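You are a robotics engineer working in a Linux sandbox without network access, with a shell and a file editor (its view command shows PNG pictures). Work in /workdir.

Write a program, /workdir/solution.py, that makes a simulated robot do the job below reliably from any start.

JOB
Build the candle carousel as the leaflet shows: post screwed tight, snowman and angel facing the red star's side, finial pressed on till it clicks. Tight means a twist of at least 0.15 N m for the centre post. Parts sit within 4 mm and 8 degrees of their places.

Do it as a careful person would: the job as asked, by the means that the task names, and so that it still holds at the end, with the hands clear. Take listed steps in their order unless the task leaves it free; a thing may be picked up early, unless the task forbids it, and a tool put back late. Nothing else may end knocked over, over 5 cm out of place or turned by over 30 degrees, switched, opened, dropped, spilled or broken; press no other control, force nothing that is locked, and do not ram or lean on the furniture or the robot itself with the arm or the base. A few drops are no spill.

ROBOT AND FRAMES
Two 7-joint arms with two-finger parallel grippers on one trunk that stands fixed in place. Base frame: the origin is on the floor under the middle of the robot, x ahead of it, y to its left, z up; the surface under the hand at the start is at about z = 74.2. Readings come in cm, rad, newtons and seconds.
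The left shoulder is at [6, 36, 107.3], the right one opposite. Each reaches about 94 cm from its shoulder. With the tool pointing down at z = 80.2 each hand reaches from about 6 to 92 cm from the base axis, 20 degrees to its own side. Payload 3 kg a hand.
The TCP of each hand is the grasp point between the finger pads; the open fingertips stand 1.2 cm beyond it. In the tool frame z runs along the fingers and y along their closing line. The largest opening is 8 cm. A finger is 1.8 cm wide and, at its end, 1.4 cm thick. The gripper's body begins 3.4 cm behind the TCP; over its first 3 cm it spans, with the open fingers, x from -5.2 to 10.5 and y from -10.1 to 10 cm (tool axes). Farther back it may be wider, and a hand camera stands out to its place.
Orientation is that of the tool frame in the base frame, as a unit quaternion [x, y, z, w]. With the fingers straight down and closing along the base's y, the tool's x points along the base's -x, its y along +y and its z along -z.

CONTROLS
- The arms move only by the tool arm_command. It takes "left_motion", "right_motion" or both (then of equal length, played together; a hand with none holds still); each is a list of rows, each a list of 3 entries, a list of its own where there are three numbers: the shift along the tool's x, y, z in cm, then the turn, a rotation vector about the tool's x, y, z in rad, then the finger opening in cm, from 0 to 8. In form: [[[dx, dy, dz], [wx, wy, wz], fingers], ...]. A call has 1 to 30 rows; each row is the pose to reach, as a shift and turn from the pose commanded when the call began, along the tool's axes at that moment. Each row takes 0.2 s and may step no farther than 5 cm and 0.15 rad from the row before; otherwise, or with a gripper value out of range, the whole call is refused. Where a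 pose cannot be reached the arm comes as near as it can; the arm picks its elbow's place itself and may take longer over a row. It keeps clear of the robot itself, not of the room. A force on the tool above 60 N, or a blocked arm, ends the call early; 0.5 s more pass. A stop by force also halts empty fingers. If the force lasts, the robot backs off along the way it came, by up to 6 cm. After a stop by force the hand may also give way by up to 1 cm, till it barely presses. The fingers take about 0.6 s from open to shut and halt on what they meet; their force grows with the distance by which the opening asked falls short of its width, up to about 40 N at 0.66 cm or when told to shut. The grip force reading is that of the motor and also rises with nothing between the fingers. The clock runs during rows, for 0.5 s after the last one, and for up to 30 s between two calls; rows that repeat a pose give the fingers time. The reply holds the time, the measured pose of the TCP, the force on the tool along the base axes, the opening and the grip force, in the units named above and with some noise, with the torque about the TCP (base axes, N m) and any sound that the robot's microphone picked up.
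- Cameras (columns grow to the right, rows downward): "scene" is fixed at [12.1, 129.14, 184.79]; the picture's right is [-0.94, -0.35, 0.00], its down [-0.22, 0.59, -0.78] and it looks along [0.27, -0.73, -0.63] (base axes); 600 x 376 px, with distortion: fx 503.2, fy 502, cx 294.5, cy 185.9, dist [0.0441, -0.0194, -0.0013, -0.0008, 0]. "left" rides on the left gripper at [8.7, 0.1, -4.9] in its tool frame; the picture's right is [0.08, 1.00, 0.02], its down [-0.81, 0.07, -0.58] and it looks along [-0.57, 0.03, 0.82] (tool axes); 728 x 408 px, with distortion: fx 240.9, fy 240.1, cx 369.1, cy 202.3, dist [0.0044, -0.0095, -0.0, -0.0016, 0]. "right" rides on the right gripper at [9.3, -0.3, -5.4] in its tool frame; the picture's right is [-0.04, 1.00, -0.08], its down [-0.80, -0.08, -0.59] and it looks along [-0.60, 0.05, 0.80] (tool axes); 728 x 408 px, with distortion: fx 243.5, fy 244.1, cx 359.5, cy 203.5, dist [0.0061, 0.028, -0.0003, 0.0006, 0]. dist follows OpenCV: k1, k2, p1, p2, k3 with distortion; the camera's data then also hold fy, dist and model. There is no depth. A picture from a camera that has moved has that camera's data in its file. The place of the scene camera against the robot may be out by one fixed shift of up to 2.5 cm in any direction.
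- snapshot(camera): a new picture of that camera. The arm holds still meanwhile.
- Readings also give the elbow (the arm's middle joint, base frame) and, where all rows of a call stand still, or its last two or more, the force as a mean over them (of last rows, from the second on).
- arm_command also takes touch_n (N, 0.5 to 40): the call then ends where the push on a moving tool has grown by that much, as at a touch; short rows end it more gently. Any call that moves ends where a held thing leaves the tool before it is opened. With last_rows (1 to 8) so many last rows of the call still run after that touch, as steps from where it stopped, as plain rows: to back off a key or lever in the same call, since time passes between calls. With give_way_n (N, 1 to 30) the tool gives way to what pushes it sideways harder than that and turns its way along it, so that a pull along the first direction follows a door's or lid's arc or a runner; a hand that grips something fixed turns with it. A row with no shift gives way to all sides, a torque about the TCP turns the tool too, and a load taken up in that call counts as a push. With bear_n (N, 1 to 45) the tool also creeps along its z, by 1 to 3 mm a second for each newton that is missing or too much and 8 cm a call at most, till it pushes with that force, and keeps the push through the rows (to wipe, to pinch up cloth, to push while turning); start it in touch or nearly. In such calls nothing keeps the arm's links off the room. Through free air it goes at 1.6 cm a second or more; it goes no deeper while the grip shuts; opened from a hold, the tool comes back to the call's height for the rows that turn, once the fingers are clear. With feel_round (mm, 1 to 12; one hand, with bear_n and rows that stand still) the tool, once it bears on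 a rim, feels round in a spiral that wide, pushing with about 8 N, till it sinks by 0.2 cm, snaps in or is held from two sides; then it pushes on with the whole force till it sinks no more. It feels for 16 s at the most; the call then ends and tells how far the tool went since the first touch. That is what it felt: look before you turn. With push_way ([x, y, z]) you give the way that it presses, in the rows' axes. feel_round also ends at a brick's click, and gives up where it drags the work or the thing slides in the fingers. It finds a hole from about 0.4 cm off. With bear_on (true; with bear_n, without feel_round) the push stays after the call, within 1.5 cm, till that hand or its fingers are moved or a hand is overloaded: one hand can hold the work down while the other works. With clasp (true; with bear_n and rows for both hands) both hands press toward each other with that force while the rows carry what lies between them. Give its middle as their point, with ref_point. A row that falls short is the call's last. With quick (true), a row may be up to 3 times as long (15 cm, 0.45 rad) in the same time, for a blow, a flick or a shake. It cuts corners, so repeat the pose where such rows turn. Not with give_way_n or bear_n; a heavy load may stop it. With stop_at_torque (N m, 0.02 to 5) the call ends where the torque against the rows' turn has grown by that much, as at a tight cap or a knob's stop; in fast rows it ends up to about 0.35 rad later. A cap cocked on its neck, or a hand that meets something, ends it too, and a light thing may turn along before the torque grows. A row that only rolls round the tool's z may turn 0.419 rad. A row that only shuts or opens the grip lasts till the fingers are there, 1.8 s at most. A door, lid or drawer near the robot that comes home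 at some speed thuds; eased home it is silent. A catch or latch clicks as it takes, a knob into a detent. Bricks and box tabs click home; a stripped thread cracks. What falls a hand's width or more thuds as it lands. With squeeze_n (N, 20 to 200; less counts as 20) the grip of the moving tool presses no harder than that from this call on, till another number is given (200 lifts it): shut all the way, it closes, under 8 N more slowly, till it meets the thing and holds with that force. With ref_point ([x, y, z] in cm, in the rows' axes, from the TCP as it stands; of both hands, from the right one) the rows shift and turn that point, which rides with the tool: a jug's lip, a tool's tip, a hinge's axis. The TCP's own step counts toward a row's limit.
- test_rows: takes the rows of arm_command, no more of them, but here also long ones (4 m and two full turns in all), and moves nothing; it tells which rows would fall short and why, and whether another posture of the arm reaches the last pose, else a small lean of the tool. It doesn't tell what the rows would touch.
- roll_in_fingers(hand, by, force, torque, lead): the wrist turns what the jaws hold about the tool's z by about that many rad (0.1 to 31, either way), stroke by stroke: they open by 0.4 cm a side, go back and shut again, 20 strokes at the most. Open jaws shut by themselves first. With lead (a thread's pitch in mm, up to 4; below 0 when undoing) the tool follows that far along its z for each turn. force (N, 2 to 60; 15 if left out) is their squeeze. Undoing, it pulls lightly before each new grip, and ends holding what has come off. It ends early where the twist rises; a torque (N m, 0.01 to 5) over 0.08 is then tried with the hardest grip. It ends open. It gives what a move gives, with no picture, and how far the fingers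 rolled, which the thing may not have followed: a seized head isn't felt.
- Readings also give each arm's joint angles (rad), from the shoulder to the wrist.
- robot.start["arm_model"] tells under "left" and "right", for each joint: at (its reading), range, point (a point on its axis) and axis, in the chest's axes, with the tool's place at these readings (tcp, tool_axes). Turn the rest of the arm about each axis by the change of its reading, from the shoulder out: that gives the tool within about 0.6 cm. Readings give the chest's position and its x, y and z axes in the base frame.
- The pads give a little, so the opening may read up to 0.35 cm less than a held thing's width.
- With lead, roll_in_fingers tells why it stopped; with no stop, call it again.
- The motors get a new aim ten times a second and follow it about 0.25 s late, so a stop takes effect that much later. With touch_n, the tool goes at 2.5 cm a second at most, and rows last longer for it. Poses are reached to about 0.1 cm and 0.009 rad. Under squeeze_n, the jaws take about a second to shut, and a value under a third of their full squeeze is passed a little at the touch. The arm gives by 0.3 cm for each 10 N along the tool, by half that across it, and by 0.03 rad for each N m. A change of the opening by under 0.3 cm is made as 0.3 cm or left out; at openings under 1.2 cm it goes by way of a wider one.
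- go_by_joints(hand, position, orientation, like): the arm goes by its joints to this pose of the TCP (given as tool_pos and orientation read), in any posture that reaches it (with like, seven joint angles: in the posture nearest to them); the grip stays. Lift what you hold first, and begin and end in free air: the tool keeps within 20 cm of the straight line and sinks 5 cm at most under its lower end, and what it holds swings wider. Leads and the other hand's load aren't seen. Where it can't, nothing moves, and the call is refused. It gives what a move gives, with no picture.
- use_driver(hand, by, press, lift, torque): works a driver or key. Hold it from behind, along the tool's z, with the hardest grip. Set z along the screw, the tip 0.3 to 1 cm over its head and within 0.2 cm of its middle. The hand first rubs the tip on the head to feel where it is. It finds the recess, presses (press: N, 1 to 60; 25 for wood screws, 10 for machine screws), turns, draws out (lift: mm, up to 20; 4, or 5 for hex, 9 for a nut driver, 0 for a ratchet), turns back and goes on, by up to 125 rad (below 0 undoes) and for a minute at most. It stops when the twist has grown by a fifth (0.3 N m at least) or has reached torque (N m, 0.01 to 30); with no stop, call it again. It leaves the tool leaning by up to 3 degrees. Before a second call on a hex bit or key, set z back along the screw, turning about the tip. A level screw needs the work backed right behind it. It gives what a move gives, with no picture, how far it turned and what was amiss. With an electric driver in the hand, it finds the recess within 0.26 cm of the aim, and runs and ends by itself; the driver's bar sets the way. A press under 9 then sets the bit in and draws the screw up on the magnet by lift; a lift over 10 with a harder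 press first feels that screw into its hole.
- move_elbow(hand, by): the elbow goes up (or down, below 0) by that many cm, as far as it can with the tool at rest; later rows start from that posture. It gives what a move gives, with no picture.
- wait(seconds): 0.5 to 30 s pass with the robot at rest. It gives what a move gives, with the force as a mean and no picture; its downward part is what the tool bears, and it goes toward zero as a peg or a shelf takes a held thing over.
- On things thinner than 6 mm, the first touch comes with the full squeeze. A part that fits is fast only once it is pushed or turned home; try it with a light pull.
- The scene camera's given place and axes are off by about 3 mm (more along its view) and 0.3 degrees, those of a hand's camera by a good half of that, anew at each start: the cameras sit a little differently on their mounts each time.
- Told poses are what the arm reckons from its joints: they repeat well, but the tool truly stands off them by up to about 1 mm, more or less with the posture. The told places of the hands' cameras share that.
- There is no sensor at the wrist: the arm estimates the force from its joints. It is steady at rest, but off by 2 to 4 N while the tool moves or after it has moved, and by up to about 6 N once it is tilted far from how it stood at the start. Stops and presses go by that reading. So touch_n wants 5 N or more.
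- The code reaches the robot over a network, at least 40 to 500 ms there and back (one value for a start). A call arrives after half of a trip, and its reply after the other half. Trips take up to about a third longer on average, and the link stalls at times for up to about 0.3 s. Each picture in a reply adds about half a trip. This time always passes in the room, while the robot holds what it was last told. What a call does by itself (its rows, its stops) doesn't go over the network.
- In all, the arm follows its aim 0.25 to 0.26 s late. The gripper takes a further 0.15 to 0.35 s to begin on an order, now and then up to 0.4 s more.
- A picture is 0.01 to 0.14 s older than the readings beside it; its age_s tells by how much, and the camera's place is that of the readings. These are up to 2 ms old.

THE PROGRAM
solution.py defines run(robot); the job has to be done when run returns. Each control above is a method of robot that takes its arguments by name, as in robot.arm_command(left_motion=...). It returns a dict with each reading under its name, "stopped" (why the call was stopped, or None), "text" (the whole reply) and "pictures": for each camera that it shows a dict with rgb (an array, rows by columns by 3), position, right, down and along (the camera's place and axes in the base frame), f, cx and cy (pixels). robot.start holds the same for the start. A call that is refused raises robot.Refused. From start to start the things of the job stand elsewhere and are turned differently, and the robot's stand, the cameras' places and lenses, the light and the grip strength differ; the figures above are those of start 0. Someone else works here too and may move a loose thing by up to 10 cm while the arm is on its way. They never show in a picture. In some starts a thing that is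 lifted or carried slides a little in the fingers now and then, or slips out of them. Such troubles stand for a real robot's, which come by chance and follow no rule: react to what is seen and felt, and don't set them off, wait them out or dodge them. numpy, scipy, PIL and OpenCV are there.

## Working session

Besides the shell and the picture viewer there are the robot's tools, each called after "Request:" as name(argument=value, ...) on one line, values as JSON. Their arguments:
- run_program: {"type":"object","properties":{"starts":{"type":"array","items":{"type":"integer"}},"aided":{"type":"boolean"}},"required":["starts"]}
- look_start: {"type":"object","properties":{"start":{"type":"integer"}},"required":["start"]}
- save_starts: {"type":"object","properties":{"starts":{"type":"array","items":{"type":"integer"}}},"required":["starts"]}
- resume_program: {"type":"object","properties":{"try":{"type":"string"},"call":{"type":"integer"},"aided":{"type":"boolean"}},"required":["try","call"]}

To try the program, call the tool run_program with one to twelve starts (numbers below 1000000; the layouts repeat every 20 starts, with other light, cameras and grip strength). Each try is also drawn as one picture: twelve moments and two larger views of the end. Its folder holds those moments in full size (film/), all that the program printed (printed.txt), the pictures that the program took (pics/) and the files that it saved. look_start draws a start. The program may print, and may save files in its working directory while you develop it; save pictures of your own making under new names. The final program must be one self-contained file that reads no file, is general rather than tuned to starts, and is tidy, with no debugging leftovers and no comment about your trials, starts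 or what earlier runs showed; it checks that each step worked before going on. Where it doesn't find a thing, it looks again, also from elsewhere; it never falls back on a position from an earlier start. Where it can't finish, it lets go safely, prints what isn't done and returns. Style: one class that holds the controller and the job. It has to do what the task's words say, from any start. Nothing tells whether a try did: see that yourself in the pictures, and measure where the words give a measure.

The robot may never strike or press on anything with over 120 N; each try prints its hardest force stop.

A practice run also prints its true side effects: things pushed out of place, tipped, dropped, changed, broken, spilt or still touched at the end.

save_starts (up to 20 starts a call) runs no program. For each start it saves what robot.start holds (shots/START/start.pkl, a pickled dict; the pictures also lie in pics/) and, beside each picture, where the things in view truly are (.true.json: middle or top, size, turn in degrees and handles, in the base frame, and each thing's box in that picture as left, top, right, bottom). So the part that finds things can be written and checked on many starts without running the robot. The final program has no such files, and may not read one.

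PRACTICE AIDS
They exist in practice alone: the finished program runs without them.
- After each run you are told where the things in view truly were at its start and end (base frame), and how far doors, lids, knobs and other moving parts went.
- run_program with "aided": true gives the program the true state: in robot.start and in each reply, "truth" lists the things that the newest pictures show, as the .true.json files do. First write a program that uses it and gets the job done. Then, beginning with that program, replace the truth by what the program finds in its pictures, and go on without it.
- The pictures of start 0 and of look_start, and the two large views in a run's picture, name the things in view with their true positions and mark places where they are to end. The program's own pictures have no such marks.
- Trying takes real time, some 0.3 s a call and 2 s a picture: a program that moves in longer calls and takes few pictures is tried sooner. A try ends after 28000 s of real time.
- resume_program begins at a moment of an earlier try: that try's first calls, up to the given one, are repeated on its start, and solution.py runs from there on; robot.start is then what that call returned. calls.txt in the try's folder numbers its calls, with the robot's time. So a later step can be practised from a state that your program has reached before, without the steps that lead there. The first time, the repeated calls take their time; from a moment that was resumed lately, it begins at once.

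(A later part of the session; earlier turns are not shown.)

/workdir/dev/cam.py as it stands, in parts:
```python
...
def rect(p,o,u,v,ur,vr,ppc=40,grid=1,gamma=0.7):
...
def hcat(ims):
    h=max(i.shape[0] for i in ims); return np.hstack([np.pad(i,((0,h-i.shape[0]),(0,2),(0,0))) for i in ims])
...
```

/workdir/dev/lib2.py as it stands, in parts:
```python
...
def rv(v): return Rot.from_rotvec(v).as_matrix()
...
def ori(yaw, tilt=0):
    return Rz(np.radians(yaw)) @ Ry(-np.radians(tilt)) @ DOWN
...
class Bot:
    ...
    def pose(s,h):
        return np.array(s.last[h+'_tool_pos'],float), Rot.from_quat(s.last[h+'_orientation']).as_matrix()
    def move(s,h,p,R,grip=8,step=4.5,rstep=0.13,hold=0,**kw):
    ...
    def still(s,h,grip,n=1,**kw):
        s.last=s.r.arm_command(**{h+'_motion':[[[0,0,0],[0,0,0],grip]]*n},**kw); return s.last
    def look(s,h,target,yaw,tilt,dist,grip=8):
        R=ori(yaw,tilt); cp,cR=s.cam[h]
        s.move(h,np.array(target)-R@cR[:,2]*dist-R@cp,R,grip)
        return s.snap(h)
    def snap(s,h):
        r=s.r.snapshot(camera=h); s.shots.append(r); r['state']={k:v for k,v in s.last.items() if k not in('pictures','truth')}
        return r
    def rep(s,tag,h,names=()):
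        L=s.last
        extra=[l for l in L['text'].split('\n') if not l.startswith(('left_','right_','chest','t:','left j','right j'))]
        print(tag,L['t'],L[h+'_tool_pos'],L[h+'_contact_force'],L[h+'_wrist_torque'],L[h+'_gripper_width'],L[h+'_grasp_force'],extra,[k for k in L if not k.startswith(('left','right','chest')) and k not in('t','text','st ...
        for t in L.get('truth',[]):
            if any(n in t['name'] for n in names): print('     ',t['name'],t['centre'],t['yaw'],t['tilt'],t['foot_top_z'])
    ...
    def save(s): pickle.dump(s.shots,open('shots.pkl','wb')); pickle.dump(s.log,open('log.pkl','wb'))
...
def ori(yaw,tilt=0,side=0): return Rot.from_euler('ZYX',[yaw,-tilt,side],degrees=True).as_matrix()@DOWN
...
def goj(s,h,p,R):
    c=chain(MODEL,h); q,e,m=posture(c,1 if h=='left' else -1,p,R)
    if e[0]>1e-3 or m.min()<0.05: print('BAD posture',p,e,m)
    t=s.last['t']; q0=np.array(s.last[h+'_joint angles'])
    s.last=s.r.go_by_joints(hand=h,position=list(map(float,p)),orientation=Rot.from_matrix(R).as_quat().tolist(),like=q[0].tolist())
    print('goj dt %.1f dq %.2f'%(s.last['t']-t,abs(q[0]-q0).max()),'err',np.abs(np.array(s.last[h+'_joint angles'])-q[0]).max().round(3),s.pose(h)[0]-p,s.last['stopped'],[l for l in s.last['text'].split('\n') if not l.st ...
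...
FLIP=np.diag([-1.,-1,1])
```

```bash
cd /workdir && cut -c1-130 runs/012_start15/printed.txt | grep -v 'carousel base' | head -50
```

```text
goj dt 4.9 dq 2.36 err 0.032 [ 0.06 -0.05 -0.04] None []
STOP stopped in row 3 (right hand): the force on the tool passed its limit at 114 N (the readings are from after the stop); the co
grip 559.3 [48.26, -22.02, 76.07] [-1.0, 2.0, -0.7] [-0.21, -0.07, -0.02] 3.16 40.0 ['stops so far: 1, the hardest at 114 N'] ['st
      wooden tree [48.2, -22.1, 77.4] -36.0 0 [73.8, 81.0]
over 564.0 [43.27, 3.93, 80.51] [0.0, 1.5, -0.6] [-0.13, -0.08, 0.05] 3.16 40.1 ['stops so far: 1, the hardest at 114 N'] ['stops 
      wooden tree [43.2, 3.9, 81.8] -37.0 0 [78.2, 85.5]
goj dt 4.1 dq 2.05 err 0.014 [ 0.   -0.02 -0.02] None ['stops so far: 1, the hardest at 114 N']
(0, 0) [-0.04  0.08  0.35]
try 574.4 [43.2, 3.94, 78.83] [-0.3, 1.0, -0.2] [-0.28, -0.07, 0.2] 3.16 39.9 ['stops so far: 1, the hardest at 114 N'] ['stops so
      wooden tree [43.2, 3.9, 80.1] -37.0 0 [76.5, 83.8]
(-0.1, 0) [-0.01 -0.02  0.2 ]
try 580.6 [43.23, 3.84, 78.68] [-0.3, 2.2, 0.0] [-0.26, -0.12, 0.2] 3.16 39.9 ['stops so far: 1, the hardest at 114 N'] ['stops so
      wooden tree [43.2, 3.8, 80.0] -37.0 0 [76.4, 83.6]
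(0.1, 0) [0.1  0.02 0.33]
try 586.8 [43.34, 3.88, 78.81] [-0.4, 2.0, 0.3] [-0.39, -0.09, 0.17] 3.16 40.1 ['stops so far: 1, the hardest at 114 N'] ['stops s
      wooden tree [43.3, 3.8, 80.1] -37.0 0 [76.5, 83.8]
(0, 0.1) [-0.02  0.1   0.26]
try 592.7 [43.22, 3.96, 78.74] [0.0, 1.5, -0.5] [-0.2, -0.09, 0.23] 3.16 40.4 ['stops so far: 1, the hardest at 114 N'] ['stops so
      wooden tree [43.2, 3.9, 80.1] -37.0 0 [76.5, 83.7]
(0, -0.1) [ 0.01 -0.04  0.29]
try 598.7 [43.25, 3.82, 78.77] [0.0, 1.2, -0.7] [-0.25, -0.02, 0.19] 3.16 39.8 ['stops so far: 1, the hardest at 114 N'] ['stops s
      wooden tree [43.2, 3.8, 80.1] -37.0 0 [76.5, 83.7]
STOP stopped in row 5 (right hand): the force on the tool changed by as much as was asked; the commanded pose now lies on the row'
(-0.2, 0) [-0.26  0.03  1.21]
try 602.7 [42.98, 3.89, 79.69] [-1.1, 2.1, 0.0] [-0.2, -0.09, 0.12] 3.16 39.9 ['stops so far: 1, the hardest at 114 N', "stopped i
      wooden tree [43.0, 3.8, 81.0] -37.0 0 [77.4, 84.6]
STOP stopped in row 5 (right hand): the force on the tool changed by as much as was asked; the commanded pose now lies on the row'
(0.2, 0) [ 0.27 -0.06  1.18]
try 608.0 [43.51, 3.8, 79.66] [-1.6, 1.7, -0.6] [-0.15, -0.04, 0.07] 3.16 40.1 ['stops so far: 1, the hardest at 114 N', "stopped 
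      wooden tree [43.5, 3.8, 81.0] -37.0 1 [77.4, 84.7]
STOP stopped in row 6 (right hand): the force on the tool changed by as much as was asked; the commanded pose now lies on the row'
(0, 0.2) [0.02 0.13 1.1 ]
try 613.4 [43.26, 3.99, 79.58] [-0.6, 2.7, -0.2] [-0.3, -0.03, 0.13] 3.16 40.0 ['stops so far: 1, the hardest at 114 N', "stopped 
      wooden tree [43.2, 4.0, 80.9] -36.0 1 [77.3, 84.6]
STOP stopped in row 5 (right hand): the force on the tool changed by as much as was asked; the commanded pose now lies on the row'
(0, -0.2) [ 0.06 -0.23  1.22]
try 618.6 [43.3, 3.63, 79.7] [0.5, 2.1, 0.5] [-0.28, -0.09, 0.22] 3.16 39.8 ['stops so far: 1, the hardest at 114 N', "stopped in 
      wooden tree [43.3, 3.6, 81.0] -37.0 1 [77.4, 84.7]
STOP stopped in row 5 (right hand): the force on the tool changed by as much as was asked; the commanded pose now lies on the row'
(0.3, 0) [0.34 0.04 1.21]
try 623.8 [43.58, 3.9, 79.69] [-0.2, 2.5, -0.6] [-0.28, 0.07, 0.16] 3.16 39.9 ['stops so far: 1, the hardest at 114 N', "stopped i
      wooden tree [43.5, 3.9, 81.0] -37.0 1 [77.4, 84.6]
STOP stopped in row 5 (right hand): the force on the tool changed by as much as was asked; the commanded pose now lies on the row'
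(-0.3, 0) [-0.33 -0.05  1.19]
try 628.9 [42.91, 3.81, 79.67] [-0.6, 2.9, 0.0] [-0.34, -0.04, 0.17] 3.16 40.9 ['stops so far: 1, the hardest at 114 N', "stopped 
      wooden tree [42.9, 3.8, 81.0] -37.0 0 [77.4, 84.6]
STOP stopped in row 5 (right hand): the force on the tool changed by as much as was asked; the commanded pose now lies on the row'
(0, 0.3) [0.06 0.29 1.2 ]
try 634.1 [43.3, 4.15, 79.68] [-0.6, 2.6, 0.6] [-0.32, -0.11, 0.07] 3.16 40.0 ['stops so far: 1, the hardest at 114 N', "stopped i
      wooden tree [43.3, 4.1, 81.0] -37.0 1 [77.4, 84.6]
```

View /workdir/runs/012_start15/film.png

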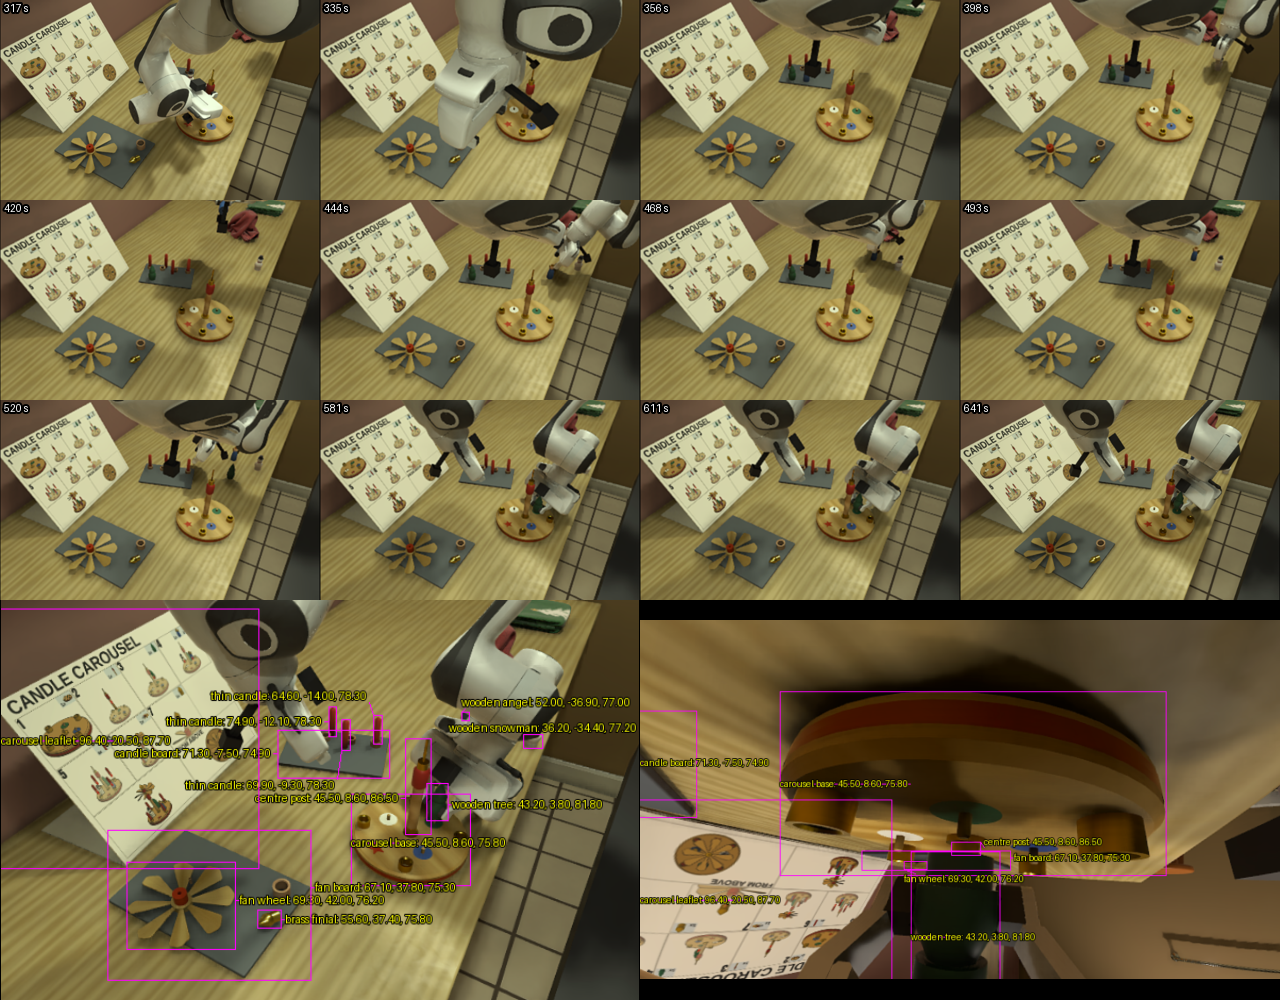

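```bash
cd /workdir && tail -1 runs/012_start15/calls.txt; cat dev/lib2.py > solution.py && cat >> solution.py <<'E'
def settle(b,h,p,R,g):
    for i in range(3):
        b.move(h,p,R,grip=g,step=2,hold=1)
        if np.linalg.norm(b.pose(h)[0]-p)<0.02: break
def run(robot):
    b=Bot(robot); zt=73.8; s=1.035; h='right'
    c=np.array([45.55,8.65]); a=np.radians(154); u=np.array([np.cos(a),np.sin(a)]); v=np.array([-u[1],u[0]])
    R=ori(64,35); z=R[:,2]
    t=np.array([*(c+5.2*s*v),zt+2.3+2.3*s])
    for d in [(-.2,0),(0,.25),(0.3,0.1),(-.1,-.3)]:
        q=t+[*d,0]
        settle(b,h,q+[0,0,1.5],R,0)
        b.still(h,0,n=3,bear_n=8,feel_round=4,push_way=(R.T@[0,0,-1]).tolist())
        print(d,b.pose(h)[0]-t); b.rep('try',h,['tree','base'])
        if d[1]!=-.3: b.move(h,b.pose(h)[0]+[0,0,2],R,0,step=0.5)
    b.still(h,5,squeeze_n=200); P,_=b.pose(h); b.move(h,P-z*12,R,5,step=2); b.rep('free',h,['tree','base'])
    b.move(h,P-z*12+[0,0,18],R,5)
    b.goj('left',[45,48,108],ori(0))
    # candle
    R=ori(60,0); p=np.array([64.6,-14,74.7+5.5])
    b.goj(h,p+[0,0,22],R); b.move(h,p+[0,0,4],R,3.5); b.move(h,p,R,3.5,step=0.5,touch_n=7); b.still(h,0,squeeze_n=20); b.snap(h); b.rep('grip',h,['thin'])
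    b.move(h,p+[0,0,10],R,0,step=2)
    cup=c+5.75*s*(-u+v); d=c-cup; R=ori(np.degrees(np.arctan2(d[1],d[0])),0)
    t=np.array([*cup,zt+2.3*s+5.5])
    b.move(h,t+[0,-12,8],R,0,step=3); b.move(h,t+[0,0,8],R,0,step=1,touch_n=8); settle(b,h,t+[0,0,2.5],R,0); b.snap(h)
    for d in [(-.1,0),(.1,0),(0,.1),(0,-.1),(-.2,0),(.2,0),(0,.2),(0,-.2),(0.3,0),(-.3,0),(0,.3),(0,-.3),(0,0)]:
        q=t+[*d,0]
        b.move(h,b.pose(h)[0]*[1,1,0]+[0,0,t[2]+2],R,0,step=1)
        settle(b,h,q+[0,0,2],R,0)
        b.move(h,q+[0,0,0.8 if d!=(0,0) else -0.2],R,0,step=0.15,touch_n=5)
        print('CANDLE',d,b.pose(h)[0]-t,[(x['centre'],x['tilt']) for x in b.last['truth'] if 'base' in x['name'] or 'thin' in x['name'] and x['centre'][0]<55])
    b.rep('down',h,['thin'])
    b.still(h,3.5,squeeze_n=200); b.move(h,t+[0,0,26],R,3.5,step=2); b.rep('free',h,['thin'])
    b.goj(h,[45,-40,108],ori(0))
    b.save()
E
```

```text
283 640.5 s snapshot
```

Request:
resume_program(try="runs/012_start15", call=283, aided=true)

```text
start 15: the program ran to its end; ended at 812 s after 104 calls; force stops 1, the hardest at 114 N; side effects: none; picture: runs/013_start15/film.png
truly, at the start (base frame, cm): carousel base middle [70.6, 15.1, 75.8], turned -95.0 degrees; fan wheel middle [69.3, 42.0, 76.2], turned 132.0 degrees; wooden tree middle [75.3, -1.3, 78.3], turned -33.0 degrees; wooden snowman middle [60.1, -7.1, 78.1], turned 92.0 degrees; wooden angel middle [69.6, -3.8, 77.9], turned 145.0 degrees; thin candle middle [64.6, -14.0, 78.3], turned 16.0 degrees; thin candle middle [69.9, -9.3, 78.3], turned 96.0 degrees; thin candle middle [74.9, -12.1, 78.3], turned 149.0 degrees; thin candle middle [80.7, -7.7, 78.3], turned 94.0 degrees; centre post middle [57.4, 31.5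, 84.5], turned 57.0 degrees; brass finial middle [55.2, 37.5, 75.8], turned -110.0 degrees; candle board middle [71.3, -7.5, 74.9], turned -69.0 degrees; fan board middle [67.1, 37.8, 75.3], turned -87.0 degrees
truly, at the end (base frame, cm): carousel base middle [45.5, 8.6, 75.8], turned 154.0 degrees; fan wheel middle [69.3, 42.0, 76.2], turned 132.0 degrees; wooden tree middle [43.2, 3.7, 79.9], turned -36.0 degrees; wooden snowman middle [36.2, -34.4, 77.2], turned 119.0 degrees; wooden angel middle [52.0, -36.9, 77.0], turned 178.0 degrees; thin candle middle [48.3, 0.7, 79.9], turned 66.0 degrees; thin candle middle [69.9, -9.3, 78.3], turned 96.0 degrees; thin candle middle [74.9, -12.1, 78.3], turned 149.0 degrees; thin candle middle [80.7, -7.7, 78.3], turned 94.0 degrees; centre post middle [45.5, 8.6, 86.5], turned 112.0 degrees; brass finial middle [55.6, 37.4, 75.8], turned -40.0 degrees; fan board middle [67.1, 37.8, 75.3], turned -87.0 degrees
 force on the tool changed by as much as was asked; the commanded pose now lies on the row's line, as far along as the tool got
CANDLE (0, -0.2) [-0.03 -0.18  0.99] [([45.5, 8.6, 75.8], 0), ([48.3, 0.5, 80.9], 0)]
STOP stopped in row 7 (right hand): the force on the tool changed by as much as was asked; the commanded pose now lies on the row's line, as far along as the tool got
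CANDLE (0.3, 0) [0.34 0.05 1.43] [([45.5, 8.6, 75.8], 0), ([48.6, 0.7, 81.3], 0)]
STOP stopped in row 7 (right hand): the force on the tool changed by as much as was asked; the commanded pose now lies on the row's line, as far along as the tool got
CANDLE (-0.3, 0) [-0.27 -0.01  1.3 ] [([45.5, 8.6, 75.8], 0), ([48.0, 0.7, 81.2], 0)]
STOP stopped in row 6 (right hand): the force on the tool changed by as much as was asked; the commanded pose now lies on the row's line, as far along as the tool got
CANDLE (0, 0.3) [-0.01  0.31  1.43] [([45.5, 8.6, 75.8], 0), ([48.3, 1.0, 81.3], 0)]
STOP stopped in row 7 (right hand): the force on the tool changed by as much as was asked; the commanded pose now lies on the row's line, as far along as the tool got
CANDLE (0, -0.3) [-0.01 -0.3   1.27] [([45.5, 8.6, 75.8], 0), ([48.3, 0.4, 81.2], 0)]
STOP stopped in row 15 (right hand): the force on the tool changed by as much as was asked; the commanded pose now lies on the row's line, as far along as the tool got
CANDLE (0, 0) [ 0.02  0.01 -0.01] [([45.5, 8.6, 75.8], 0), ([48.3, 0.7, 79.9], 0)]
down 804.1 [48.31, 0.7, 81.67] [0.6, 3.0, 0.9] [-0.41, 0.13, 0.25] 1.43 20.7 ['stops so far: 1, the hardest at 114 N', "stopped in row 15 (right hand): the force on the tool changed by as much as was asked; the commanded pose now lies on the row's line, as far along as the tool got"] ['stops so far', 'stopped in row 15 (right hand)']
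      thin candle [48.3, 0.7, 79.9] 66.0 0 [76.3, 83.5]
      thin candle [69.9, -9.3, 78.3] 96.0 0 [74.7, 81.9]
      thin candle [74.9, -12.1, 78.3] 149.0 0 [74.7, 81.9]
      thin candle [80.7, -7.7, 78.3] 94.0 0 [74.7, 81.9]
free 808.9 [48.29, 0.76, 107.69] [0.0, 3.3, -1.8] [-0.39, 0.03, 0.17] 3.53 0.0 ['stops so far: 1, the hardest at 114 N'] ['stops so far']
      thin candle [48.3, 0.7, 79.9] 66.0 0 [76.3, 83.5]
      thin candle [69.9, -9.3, 78.3] 96.0 0 [74.7, 81.9]
      thin candle [74.9, -12.1, 78.3] 149.0 0 [74.7, 81.9]
      thin candle [80.7, -7.7, 78.3] 94.0 0 [74.7, 81.9]
goj dt 2.4 dq 1.07 err 0.014 [-0.01 -0.03  0.02] None ['stops so far: 1, the hardest at 114 N']
```

```bash
cd /workdir && sed "s/'stops so far[^']*',\? \?//g" runs/013_start15/printed.txt | cut -c1-330 | grep -v '^STOP.*as was asked' | head -50; tail -1 runs/013_start15/calls.txt
```

```text
(-0.2, 0) [ 0.17 -0.03  0.05]
try 651.5 [43.36, 3.78, 78.53] [-0.4, 3.4, 0.4] [-0.38, -0.01, 0.04] 3.16 39.7 ['the right tool went since the first touch: [0.38, 0.0, -1.13]', 'stopped in row 3 (right hand): it sank and bears again, or is held from two sides; the commanded pose is now the measured one'] ['the right tool went since the first touch', 'stopped i
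      carousel base [45.6, 8.6, 75.8] 155.0 0 [73.8, 77.8]
      wooden tree [43.3, 3.7, 79.9] -37.0 0 [76.3, 83.5]
(0, 0.25) [-0.02 -0.    0.04]
try 661.8 [43.17, 3.81, 78.52] [0.3, 2.6, 0.3] [-0.34, -0.12, 0.05] 3.16 39.7 ['the right tool went since the first touch: [0.04, -0.3, -1.14]', 'stopped in row 3 (right hand): it sank and bears again, or is held from two sides; the commanded pose is now the measured one'] ['the right tool went since the first touch', 'stopped i
      carousel base [45.5, 8.6, 75.8] 154.0 0 [73.8, 77.8]
      wooden tree [43.1, 3.8, 79.9] -37.0 0 [76.3, 83.5]
(0.3, 0.1) [-0.04  0.06  0.05]
try 672.2 [43.15, 3.87, 78.53] [-1.4, 0.7, -0.4] [-0.1, -0.11, 0.17] 3.16 39.9 ['the right tool went since the first touch: [-0.31, -0.17, -1.13]', 'stopped in row 3 (right hand): it sank and bears again, or is held from two sides; the commanded pose is now the measured one'] ['the right tool went since the first touch', 'stoppe
      carousel base [45.4, 8.7, 75.8] 154.0 0 [73.8, 77.8]
      wooden tree [43.1, 3.8, 79.9] -37.0 0 [76.3, 83.5]
(-0.1, -0.3) [-0.   -0.06  0.05]
try 682.7 [43.19, 3.75, 78.53] [0.1, 3.6, 1.1] [-0.22, 0.06, 0.2] 3.16 39.9 ['the right tool went since the first touch: [0.13, 0.28, -1.14]', 'stopped in row 3 (right hand): it sank and bears again, or is held from two sides; the commanded pose is now the measured one'] ['the right tool went since the first touch', 'stopped in 
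      carousel base [45.5, 8.6, 75.8] 154.0 0 [73.8, 77.8]
      wooden tree [43.1, 3.7, 79.9] -37.0 0 [76.3, 83.5]
free 686.4 [40.18, -2.43, 88.37] [0.5, 2.9, -1.3] [-0.25, 0.05, 0.09] 4.96 0.0 [] []
      carousel base [45.5, 8.6, 75.8] 154.0 0 [73.8, 77.8]
      wooden tree [43.1, 3.7, 79.9] -37.0 0 [76.3, 83.5]
goj dt 3.7 dq 2.05 err 0.002 [0.01 0.02 0.03] None []
goj dt 3.1 dq 0.84 err 0.006 [-0.04  0.06  0.09] None []
grip 701.7 [64.63, -14.02, 80.14] [0.6, 2.0, 0.4] [-0.24, 0.07, 0.32] 1.43 20.1 [] []
      thin candle [64.6, -14.0, 78.3] 16.0 0 [74.7, 82.0]
      thin candle [69.9, -9.3, 78.3] 96.0 0 [74.7, 81.9]
      thin candle [74.9, -12.1, 78.3] 149.0 0 [74.7, 81.9]
      thin candle [80.7, -7.7, 78.3] 94.0 0 [74.7, 81.9]
CANDLE (-0.1, 0) [-0.06 -0.03  0.83] [([45.5, 8.6, 75.8], 0), ([48.2, 0.6, 80.7], 0)]
CANDLE (0.1, 0) [0.08 0.03 1.29] [([45.5, 8.6, 75.8], 0), ([48.4, 0.7, 81.2], 0)]
CANDLE (0, 0.1) [0.01 0.11 1.29] [([45.5, 8.6, 75.8], 0), ([48.3, 0.8, 81.2], 0)]
CANDLE (0, -0.1) [-0.03 -0.09  0.76] [([45.5, 8.6, 75.8], 0), ([48.3, 0.6, 80.7], 0)]
CANDLE (-0.2, 0) [-0.17  0.02  1.25] [([45.5, 8.6, 75.8], 0), ([48.1, 0.7, 81.1], 0)]
CANDLE (0.2, 0) [ 0.17 -0.01  1.35] [([45.5, 8.6, 75.8], 0), ([48.5, 0.7, 81.2], 1)]
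CANDLE (0, 0.2) [-0.04  0.22  1.38] [([45.5, 8.6, 75.8], 0), ([48.3, 0.9, 81.3], 1)]
CANDLE (0, -0.2) [-0.03 -0.18  0.99] [([45.5, 8.6, 75.8], 0), ([48.3, 0.5, 80.9], 0)]
CANDLE (0.3, 0) [0.34 0.05 1.43] [([45.5, 8.6, 75.8], 0), ([48.6, 0.7, 81.3], 0)]
CANDLE (-0.3, 0) [-0.27 -0.01  1.3 ] [([45.5, 8.6, 75.8], 0), ([48.0, 0.7, 81.2], 0)]
CANDLE (0, 0.3) [-0.01  0.31  1.43] [([45.5, 8.6, 75.8], 0), ([48.3, 1.0, 81.3], 0)]
CANDLE (0, -0.3) [-0.01 -0.3   1.27] [([45.5, 8.6, 75.8], 0), ([48.3, 0.4, 81.2], 0)]
CANDLE (0, 0) [ 0.02  0.01 -0.01] [([45.5, 8.6, 75.8], 0), ([48.3, 0.7, 79.9], 0)]
down 804.1 [48.31, 0.7, 81.67] [0.6, 3.0, 0.9] [-0.41, 0.13, 0.25] 1.43 20.7 ["stopped in row 15 (right hand): the force on the tool changed by as much as was asked; the commanded pose now lies on the row's line, as far along as the tool got"] ['stopped in row 15 (right hand)']
      thin candle [48.3, 0.7, 79.9] 66.0 0 [76.3, 83.5]
      thin candle [69.9, -9.3, 78.3] 96.0 0 [74.7, 81.9]
      thin candle [74.9, -12.1, 78.3] 149.0 0 [74.7, 81.9]
      thin candle [80.7, -7.7, 78.3] 94.0 0 [74.7, 81.9]
free 808.9 [48.29, 0.76, 107.69] [0.0, 3.3, -1.8] [-0.39, 0.03, 0.17] 3.53 0.0 [] []
      thin candle [48.3, 0.7, 79.9] 66.0 0 [76.3, 83.5]
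      thin candle [69.9, -9.3, 78.3] 96.0 0 [74.7, 81.9]
      thin candle [74.9, -12.1, 78.3] 149.0 0 [74.7, 81.9]
      thin candle [80.7, -7.7, 78.3] 94.0 0 [74.7, 81.9]
goj dt 2.4 dq 1.07 err 0.014 [-0.01 -0.03  0.02] None []
387 811.3 s go_by_joints
```

```bash
cd /workdir && python - <<'E'
import sys; sys.path.insert(0,'dev')
from cam import *
S=pickle.load(open('runs/010_start15/shots.pkl','rb'))
p=list(S[23]['pictures'].values())[0]
print([t for t in S[23]['truth'] if 'fini' in t['name']])
save('/tmp/a.png',hcat([rect(p,[55.6,37.4,75.8],[1,0,0],[0,1,0],(-8,6),(-8,5),ppc=40),p['rgb']]))
E
```

```text
[{'name': 'brass finial', 'centre': [55.6, 37.4, 75.8], 'size': [2.2, 2.2, 3.5], 'yaw': -40.0, 'tilt': 82, 'foot_top_z': [74.2, 77.4]}]
```

View /tmp/a.png

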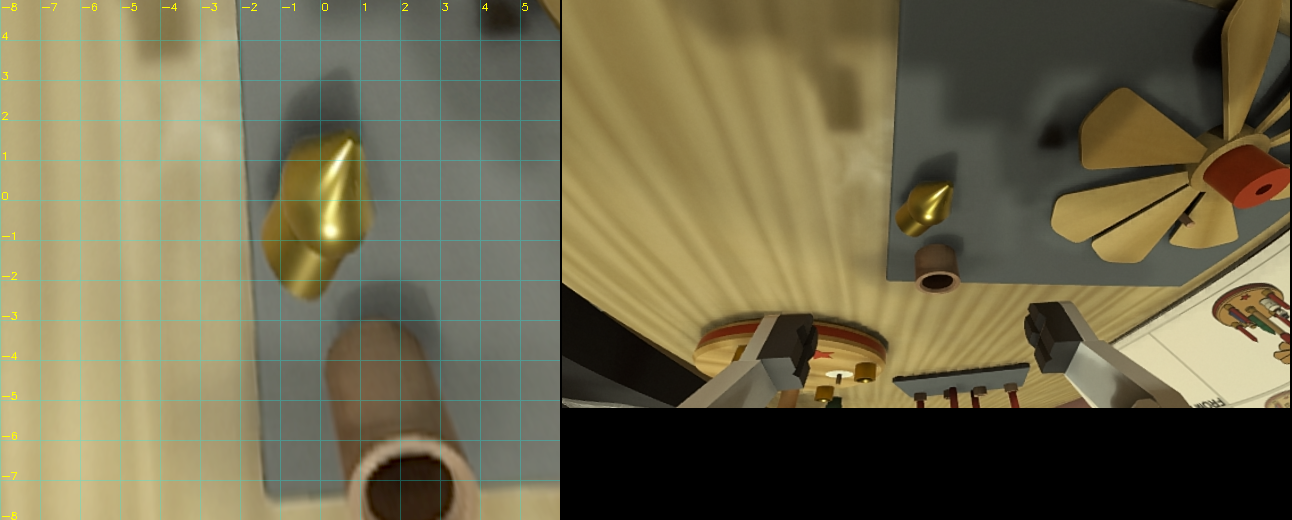

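```bash
cd /workdir && cat >> dev/lib2.py <<'E'
def settle(b,h,p,R,g):
    for i in range(3):
        b.move(h,p,R,grip=g,step=2,hold=1)
        if np.linalg.norm(b.pose(h)[0]-p)<0.02: break
E
cat dev/lib2.py > solution.py && cat >> solution.py <<'E'
def run(robot):
    b=Bot(robot); zt=73.8; s=1.035; h='right'
    c=np.array([45.5,8.6]); a=np.radians(154); u=np.array([np.cos(a),np.sin(a)]); v=np.array([-u[1],u[0]])
    R=ori(20,0); p=np.array([69.9,-9.3,74.7+5.5])
    b.goj(h,p+[0,0,22],R); b.move(h,p+[0,0,4],R,3.5); b.move(h,p,R,3.5,step=0.5,touch_n=7); b.still(h,0,squeeze_n=20); b.snap(h)
    b.move(h,p+[0,0,10],R,0,step=2)
    cup=c+5.75*s*(u+v); d=c-cup; R=ori(np.degrees(np.arctan2(d[1],d[0])),0)
    t=np.array([*cup,zt+2.3*s+5.5])
    b.move(h,[60,-20,95],R,0,step=3); b.move(h,t+[-3,-25,10],R,0,step=3);b.move(h,t+[-3,-1,8],R,0,step=1,touch_n=8); settle(b,h,t+[0,0,2.5],R,0); b.snap(h)
    for d in [(0.3,0),(-.1,-.25),(0,.1),(0,0)]:
        q=t+[*d,0]
        b.move(h,b.pose(h)[0]*[1,1,0]+[0,0,t[2]+2],R,0,step=1)
        settle(b,h,q+[0,0,1.9],R,0)
        b.still(h,0,n=3,bear_n=8,feel_round=4)
        print(d,b.pose(h)[0]-t); b.rep('try',h,['base'])
        print([(x['centre'],x['tilt']) for x in b.last['truth'] if 'thin' in x['name'] and x['centre'][0]<45])
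    b.still(h,3.5,squeeze_n=200); b.move(h,t+[0,0,26],R,3.5,step=2)
    b.goj(h,[45,-40,108],ori(0))
    h='left'; R=ori(-30); p=np.array([69.3,42,77.6-0.15])
    b.goj(h,p+[0,0,22],R); b.move(h,p+[0,0,4],R,4.5); b.move(h,p,R,4.5,step=0.5,touch_n=7); b.still(h,0); b.snap(h); b.rep('fan',h,['wheel'])
    b.move(h,p+[0,0,26],R,0,step=2)
    t=np.array([*c,96.3+2.75]); settle(b,h,t+[0,0,3],R,0); b.snap(h)
    for d in [(0.3,0),(-.1,-.25),(0,0)]:
        q=t+[*d,0]
        b.move(h,b.pose(h)[0]*[1,1,0]+[0,0,t[2]+1],R,0,step=1)
        settle(b,h,q+[0,0,0.5],R,0)
        b.still(h,0,n=3,bear_n=8,feel_round=4)
        print(d,b.pose(h)[0]-t); b.rep('try',h,['base','wheel','post'])
    b.move(h,b.pose(h)[0]*[1,1,0]+[0,0,t[2]-4.6],R,0,step=.3,touch_n=6); b.rep('down',h,['base','wheel','post'])
    b.still(h,5); b.move(h,t+[0,0,8],R,5,step=2); b.rep('free',h,['base','wheel','post']); b.snap(h)
    b.goj(h,[50,45,108],ori(0))
    b.save()
E
cat > dev/pr.sh <<'E'
d=$(ls -d /workdir/runs/*| tail -1); echo $d
sed "s/'stops so far[^']*',\? \?//g; s/; the commanded pose[^'\"]*//g; s/ \[\('[^]]*'\)\?\]$//" $d/printed.txt | cut -c1-300 | grep -v '^STOP.*as was asked\|^STOP.*it sank\|^goj.*None' | head -${1:-60}; tail -1 $d/calls.txt
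E
```

```text
(no output)
```

Request:
resume_program(try="runs/013_start15", call=387, aided=true)

```text
start 15: the program ran to its end; ended at 997 s after 68 calls; force stops 0; side effects: none; picture: runs/014_start15/film.png
truly, at the start (base frame, cm): carousel base middle [70.6, 15.1, 75.8], turned -95.0 degrees; fan wheel middle [69.3, 42.0, 76.2], turned 132.0 degrees; wooden tree middle [75.3, -1.3, 78.3], turned -33.0 degrees; wooden snowman middle [60.1, -7.1, 78.1], turned 92.0 degrees; wooden angel middle [69.6, -3.8, 77.9], turned 145.0 degrees; thin candle middle [64.6, -14.0, 78.3], turned 16.0 degrees; thin candle middle [69.9, -9.3, 78.3], turned 96.0 degrees; thin candle middle [74.9, -12.1, 78.3], turned 149.0 degrees; thin candle middle [80.7, -7.7, 78.3], turned 94.0 degrees; centre post middle [57.4, 31.5, 84.5], turned 57.0 degrees; brass finial middle [55.2, 37.5, 75.8], turned -110.0 degrees; candle board middle [71.3, -7.5, 74.9], turned -69.0 degrees; fan board middle [67.1, 37.8, 75.3], turned -87.0 degrees
truly, at the end (base frame, cm): carousel base middle [45.4, 8.5, 75.8], turned 154.0 degrees; fan wheel middle [45.5, 8.5, 93.6], turned 127.0 degrees; wooden tree middle [43.1, 3.7, 79.9], turned -36.0 degrees; wooden snowman middle [36.2, -34.4, 77.2], turned 119.0 degrees; wooden angel middle [52.0, -36.9, 77.0], turned 178.0 degrees; thin candle middle [48.2, 0.5, 79.9], turned 66.0 degrees; thin candle middle [37.4, 5.7, 79.9], turned 98.0 degrees; thin candle middle [74.9, -12.1, 78.3], turned 149.0 degrees; thin candle middle [80.7, -7.7, 78.3], turned 94.0 degrees; centre post middle [45.4, 8.5, 86.5], turned 111.0 degrees; brass finial middle [55.6, 37.3, 75.8], turned -40.0 degrees; fan board middle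 [67.1, 37.8, 75.3], turned -87.0 degrees
ft hand): it sank and bears again, or is held from two sides; the commanded pose is now the measured one'] ['the left tool went since the first touch', 'stops so far', 'stopped in row 3 (left hand)']
      carousel base [45.5, 8.5, 75.8] 153.0 0 [73.8, 77.8]
      fan wheel [45.5, 8.6, 93.6] 130.0 0 [92.2, 95.1]
      centre post [45.5, 8.5, 86.5] 110.0 0 [76.7, 96.3]
(-0.1, -0.25) [ 0.01 -0.11 -4.17]
try 964.2 [45.51, 8.49, 94.88] [1.4, 1.4, 0.2] [-0.2, -0.31, 0.0] 2.05 39.2 ['the left tool went since the first touch: [0.16, 0.09, -4.14]', 'stops so far: 1, the hardest at 114 N', 'stopped in row 3 (left hand): it sank and bears again, or is held from two sides; the commanded pose is now the measured one'] ['the left tool went since the first touch', 'stops so far', 'stopped in row 3 (left hand)']
      carousel base [45.5, 8.5, 75.8] 153.0 0 [73.8, 77.8]
      fan wheel [45.5, 8.5, 93.6] 130.0 0 [92.2, 95.1]
      centre post [45.5, 8.5, 86.5] 110.0 0 [76.7, 96.3]
(0, 0) [ 0.03 -0.08 -3.57]
try 989.5 [45.53, 8.52, 95.48] [1.3, 2.2, 7.7] [-0.28, 0.27, -0.15] 2.01 40.0 ['the left tool went since the first touch: [0.0, -0.02, -0.03]', 'stops so far: 1, the hardest at 114 N'] ['the left tool went since the first touch', 'stops so far']
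      carousel base [45.4, 8.5, 75.8] 154.0 0 [73.8, 77.8]
      fan wheel [45.5, 8.5, 93.6] 129.0 0 [92.1, 95.1]
      centre post [45.4, 8.5, 86.5] 111.0 0 [76.7, 96.3]
STOP stopped in row 3 (left hand): the force on the tool changed by as much as was asked; the commanded pose now lies on the row's line, as far along as the tool got
down 990.8 [45.51, 8.53, 95.47] [4.0, 0.7, 0.5] [-0.19, 0.31, -0.14] 2.01 40.2 ['stops so far: 1, the hardest at 114 N', "stopped in row 3 (left hand): the force on the tool changed by as much as was asked; the commanded pose now lies on the row's line, as far along as the tool got"] ['stops so far', 'stopped in row 3 (left hand)']
      carousel base [45.4, 8.5, 75.8] 154.0 0 [73.8, 77.8]
      fan wheel [45.5, 8.5, 93.6] 127.0 0 [92.2, 95.1]
      centre post [45.4, 8.5, 86.5] 111.0 0 [76.7, 96.3]
free 994.1 [45.49, 8.58, 107.02] [2.6, 0.7, -1.3] [-0.13, 0.15, 0.16] 5.02 0.0 ['stops so far: 1, the hardest at 114 N'] ['stops so far']
      carousel base [45.4, 8.5, 75.8] 154.0 0 [73.8, 77.8]
      fan wheel [45.5, 8.5, 93.6] 127.0 0 [92.2, 95.1]
      centre post [45.4, 8.5, 86.5] 111.0 0 [76.7, 96.3]
goj dt 2.8 dq 0.46 err 0.033 [ 0.04 -0.07  0.03] None ['stops so far: 1, the hardest at 114 N']
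```

```bash
cd /workdir && sh dev/pr.sh
```

```text
/workdir/runs/014_start15
(0.3, 0) [ 0.26  0.06 -0.08]
try 868.7 [37.8, 5.92, 81.6] [-5.0, -0.7, 8.2] [-0.39, -0.07, 0.19] 1.43 19.7 ['the right tool went since the first touch: [0.02, 0.02, -0.14]', ] ['the right tool went since the first touch', ]
      carousel base [45.6, 8.6, 75.8] 154.0 0 [73.8, 77.8]
[([37.7, 5.9, 79.9], 1)]
(-0.1, -0.25) [ 0.23  0.03 -0.11]
try 880.8 [37.77, 5.89, 81.57] [-0.6, 2.8, 1.6] [-0.25, -0.09, 0.29] 1.43 19.6 ['the right tool went since the first touch: [0.29, 0.28, -1.45]', 'stopped in row 3 (right hand): it sank and bears again, or is held from two sides']
      carousel base [45.6, 8.6, 75.8] 154.0 0 [73.8, 77.8]
[([37.7, 5.9, 79.9], 1)]
(0, 0.1) [ 0.05  0.14 -0.1 ]
try 889.4 [37.59, 6.0, 81.58] [0.5, 4.4, 0.9] [-0.39, -0.01, 0.31] 1.43 19.2 ['the right tool went since the first touch: [-0.08, 0.06, -1.2]', 'stopped in row 3 (right hand): it sank and bears again, or is held from two sides']
      carousel base [45.6, 8.6, 75.8] 154.0 0 [73.8, 77.8]
[([37.5, 6.0, 79.9], 1)]
(0, 0) [ 0.03  0.02 -0.25]
try 913.5 [37.57, 5.88, 81.43] [-2.1, 2.4, 8.8] [-0.23, 0.17, 0.27] 1.43 19.9 ['the right tool went since the first touch: [0.04, 0.02, -0.12]', ] ['the right tool went since the first touch', ]
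      carousel base [45.5, 8.5, 75.8] 153.0 0 [73.8, 77.8]
[([37.5, 5.9, 79.9], 1)]
fan 929.3 [69.3, 41.99, 77.42] [1.4, 0.9, -1.2] [-0.16, -0.08, 0.06] 2.08 40.0 []
      fan wheel [69.3, 41.9, 76.2] 133.0 0 [74.7, 77.6]
(0.3, 0) [ 0.02  0.02 -4.19]
try 952.6 [45.52, 8.62, 94.86] [2.4, 0.6, 1.5] [-0.11, 0.11, 0.08] 2.05 40.0 ['the left tool went since the first touch: [-0.27, -0.05, -4.14]', 'stopped in row 3 (left hand): it sank and bears again, or is held from two sides']
      carousel base [45.5, 8.5, 75.8] 153.0 0 [73.8, 77.8]
      fan wheel [45.5, 8.6, 93.6] 130.0 0 [92.2, 95.1]
      centre post [45.5, 8.5, 86.5] 110.0 0 [76.7, 96.3]
(-0.1, -0.25) [ 0.01 -0.11 -4.17]
try 964.2 [45.51, 8.49, 94.88] [1.4, 1.4, 0.2] [-0.2, -0.31, 0.0] 2.05 39.2 ['the left tool went since the first touch: [0.16, 0.09, -4.14]', 'stopped in row 3 (left hand): it sank and bears again, or is held from two sides']
      carousel base [45.5, 8.5, 75.8] 153.0 0 [73.8, 77.8]
      fan wheel [45.5, 8.5, 93.6] 130.0 0 [92.2, 95.1]
      centre post [45.5, 8.5, 86.5] 110.0 0 [76.7, 96.3]
(0, 0) [ 0.03 -0.08 -3.57]
try 989.5 [45.53, 8.52, 95.48] [1.3, 2.2, 7.7] [-0.28, 0.27, -0.15] 2.01 40.0 ['the left tool went since the first touch: [0.0, -0.02, -0.03]', ] ['the left tool went since the first touch', ]
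      carousel base [45.4, 8.5, 75.8] 154.0 0 [73.8, 77.8]
      fan wheel [45.5, 8.5, 93.6] 129.0 0 [92.1, 95.1]
      centre post [45.4, 8.5, 86.5] 111.0 0 [76.7, 96.3]
down 990.8 [45.51, 8.53, 95.47] [4.0, 0.7, 0.5] [-0.19, 0.31, -0.14] 2.01 40.2 ["stopped in row 3 (left hand): the force on the tool changed by as much as was asked's line, as far along as the tool got"]
      carousel base [45.4, 8.5, 75.8] 154.0 0 [73.8, 77.8]
      fan wheel [45.5, 8.5, 93.6] 127.0 0 [92.2, 95.1]
      centre post [45.4, 8.5, 86.5] 111.0 0 [76.7, 96.3]
free 994.1 [45.49, 8.58, 107.02] [2.6, 0.7, -1.3] [-0.13, 0.15, 0.16] 5.02 0.0 []
      carousel base [45.4, 8.5, 75.8] 154.0 0 [73.8, 77.8]
      fan wheel [45.5, 8.5, 93.6] 127.0 0 [92.2, 95.1]
      centre post [45.4, 8.5, 86.5] 111.0 0 [76.7, 96.3]
455 996.9 s go_by_joints
```

```bash
cd /workdir && cat dev/lib2.py > solution.py && cat >> solution.py <<'E'
def lin(b,h,p,R,grip,step=2,**kw):
    p0,R0=b.pose(h); w=Rot.from_matrix(R0.T@R).as_rotvec(); d=R0.T@(np.array(p)-p0)
    n=int(min(30,max(1,np.ceil(np.linalg.norm(d)/step),np.ceil(np.linalg.norm(w)/.12))))
    b.last=b.r.arm_command(**{h+'_motion':[[(d*k/n).tolist(),(w*k/n).tolist(),grip] for k in range(1,n+1)]},**kw)
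    if b.last['stopped']: print('stopped:',b.last['stopped'][:100])
def run(robot):
    b=Bot(robot); zt=73.8; s=1.035; h='left'
    ax=np.array([np.cos(np.radians(65))*.99,np.sin(np.radians(65))*.99,.139])
    cen=np.array([55.6,37.35,75.8])
    R=ori(-115,45)@FLIP; p=cen+[0,0,0.55]; z=R[:,2]
    b.goj(h,p+[0,0,20]-z*6,R); lin(b,h,p+[0,0,4],R,4.5); b.snap(h); lin(b,h,p,R,4.5,step=.3,touch_n=7)
    b.still(h,0); b.snap(h); b.rep('grip',h,['fini'])
    lin(b,h,p+[0,0,28],R,0); b.rep('lift',h,['fini'])
    k=np.cross(ax,[0,0,1]); k/=np.linalg.norm(k); Q=rv(k*np.radians(82)); R2=Q@R
    foot=Q@(cen-ax*1.76-p); print(foot,R2)
    tip=np.array([45.42,8.5,96.3]); t=tip-foot
    lin(b,h,p+[0,0,28],R2,0); b.rep('turn',h,['fini'])
    lin(b,h,t+[0,0,4],R2,0); lin(b,h,t+[0,0,1],R2,0); lin(b,h,t+[0,0,1],R2,0); b.snap(h); b.rep('over',h,['fini','post'])
    b.goj('right',[52,-8,106],ori(120,20)); b.look('right',tip,130,30,19)
    lin(b,h,t+[0,0,-1.6],R2,0,step=.15,touch_n=5); print(b.pose(h)[0]-t); b.rep('touch',h,['fini','post']); b.snap(h)
    for f in (10,20,30,42):
        b.still(h,0,n=6,bear_n=f,push_way=(R2.T@[0,0,-1]).tolist()); print(f,b.pose(h)[0]-t); b.rep('press',h,['fini','post']); b.snap(h)
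        if 'click' in b.last['text']: break
    b.snap('right')
    b.save()
E
```

```text
(no output)
```

Request:
resume_program(try="runs/014_start15", call=455, aided=true)

```text
start 15: the program ran to its end; ended at 1037 s after 28 calls; force stops 0; side effects: cc finial is still touched; picture: runs/015_start15/film.png
truly, at the start (base frame, cm): carousel base middle [70.6, 15.1, 75.8], turned -95.0 degrees; fan wheel middle [69.3, 42.0, 76.2], turned 132.0 degrees; wooden tree middle [75.3, -1.3, 78.3], turned -33.0 degrees; wooden snowman middle [60.1, -7.1, 78.1], turned 92.0 degrees; wooden angel middle [69.6, -3.8, 77.9], turned 145.0 degrees; thin candle middle [64.6, -14.0, 78.3], turned 16.0 degrees; thin candle middle [69.9, -9.3, 78.3], turned 96.0 degrees; thin candle middle [74.9, -12.1, 78.3], turned 149.0 degrees; thin candle middle [80.7, -7.7, 78.3], turned 94.0 degrees; centre post middle [57.4, 31.5, 84.5], turned 57.0 degrees; brass finial middle [55.2, 37.5, 75.8], turned -110.0 degrees; candle board middle [71.3, -7.5, 74.9], turned -69.0 degrees; fan board middle [67.1, 37.8, 75.3], turned -87.0 degrees
truly, at the end (base frame, cm): carousel base middle [45.4, 8.7, 75.8], turned 154.0 degrees; fan wheel middle [45.5, 8.7, 93.6], turned 128.0 degrees; wooden tree middle [43.2, 3.9, 79.9], turned -36.0 degrees; wooden snowman middle [36.2, -34.4, 77.2], turned 119.0 degrees; thin candle middle [48.2, 0.7, 79.9], turned 66.0 degrees; thin candle middle [37.4, 5.9, 79.9], turned 98.0 degrees; thin candle middle [74.9, -12.1, 78.3], turned 149.0 degrees; thin candle middle [80.7, -7.7, 78.3], turned 94.0 degrees; centre post middle [45.4, 8.7, 86.5], turned 112.0 degrees; brass finial middle [45.3, 9.7, 98.3],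 turned -91.0 degrees; candle board middle [71.3, -7.5, 74.9], turned -69.0 degrees; fan board middle [67.1, 37.8, 75.3], turned -87.0 degrees
2 [45.19, 8.02, 99.13] [4.5, 0.2, -0.5] [-0.34, 0.22, 0.14] 2.05 39.6 ['stops so far: 1, the hardest at 114 N'] ['stops so far']
      centre post [45.4, 8.7, 86.5] 112.0 0 [76.7, 96.3]
      brass finial [45.4, 8.6, 99.1] -93.0 3 [97.2, 100.9]
goj dt 3.7 dq 1.74 err 0.08 [-0.04  0.07  0.02] None ['stops so far: 1, the hardest at 114 N']
SHORT [ 50.06   2.88 104.41] [ 50.85   1.5  105.32]
[-0.13  1.05  0.21]
touch 1030.9 [45.06, 9.06, 98.35] [-4.2, 25.0, -15.5] [-1.11, 0.19, 0.38] 2.05 40.2 ['left hand out of reach, approached as far as the arm can: row 3 (row 3: the arm would meet the other arm; short by 0.3 cm and 0.0 rad)', 'stops so far: 1, the hardest at 114 N'] ['stops so far']
      centre post [45.4, 8.7, 86.5] 112.0 0 [76.7, 96.3]
      brass finial [45.3, 9.7, 98.3] -91.0 2 [96.5, 100.1]
10 [-0.13  1.05  0.21]
press 1032.2 [45.06, 9.06, 98.35] [-4.2, 25.0, -15.6] [-1.12, 0.19, 0.38] 2.05 40.1 ["left hand out of reach, approached as far as the arm can: row 1 (row 1: the arm would meet the robot's body; short by 0.0 cm and 0.0 rad)", 'stops so far: 1, the hardest at 114 N'] ['stops so far']
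      centre post [45.4, 8.7, 86.5] 112.0 0 [76.7, 96.3]
      brass finial [45.3, 9.7, 98.3] -91.0 2 [96.5, 100.1]
20 [-0.13  1.05  0.21]
press 1033.5 [45.06, 9.06, 98.35] [-4.1, 25.0, -15.6] [-1.12, 0.2, 0.38] 2.05 40.0 ["left hand out of reach, approached as far as the arm can: row 1 (row 1: the arm would meet the robot's body; short by 0.0 cm and 0.0 rad)", 'stops so far: 1, the hardest at 114 N'] ['stops so far']
      centre post [45.4, 8.7, 86.5] 112.0 0 [76.7, 96.3]
      brass finial [45.3, 9.7, 98.3] -91.0 2 [96.5, 100.1]
30 [-0.12  1.06  0.22]
press 1034.8 [45.07, 9.07, 98.36] [-4.2, 24.9, -15.5] [-1.11, 0.21, 0.39] 2.05 40.0 ["left hand out of reach, approached as far as the arm can: row 1 (row 1: the arm would meet the robot's body; short by 0.0 cm and 0.0 rad)", 'stops so far: 1, the hardest at 114 N'] ['stops so far']
      centre post [45.4, 8.7, 86.5] 112.0 0 [76.7, 96.3]
      brass finial [45.3, 9.7, 98.3] -91.0 2 [96.5, 100.1]
42 [-0.12  1.06  0.22]
press 1036.2 [45.07, 9.07, 98.36] [-4.1, 25.0, -15.6] [-1.14, 0.21, 0.38] 2.05 40.1 ["left hand out of reach, approached as far as the arm can: row 1 (row 1: the arm would meet the robot's body; short by 0.0 cm and 0.0 rad)", 'stops so far: 1, the hardest at 114 N'] ['stops so far']
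      centre post [45.4, 8.7, 86.5] 112.0 0 [76.7, 96.3]
      brass finial [45.3, 9.7, 98.3] -91.0 2 [96.5, 100.1]
```

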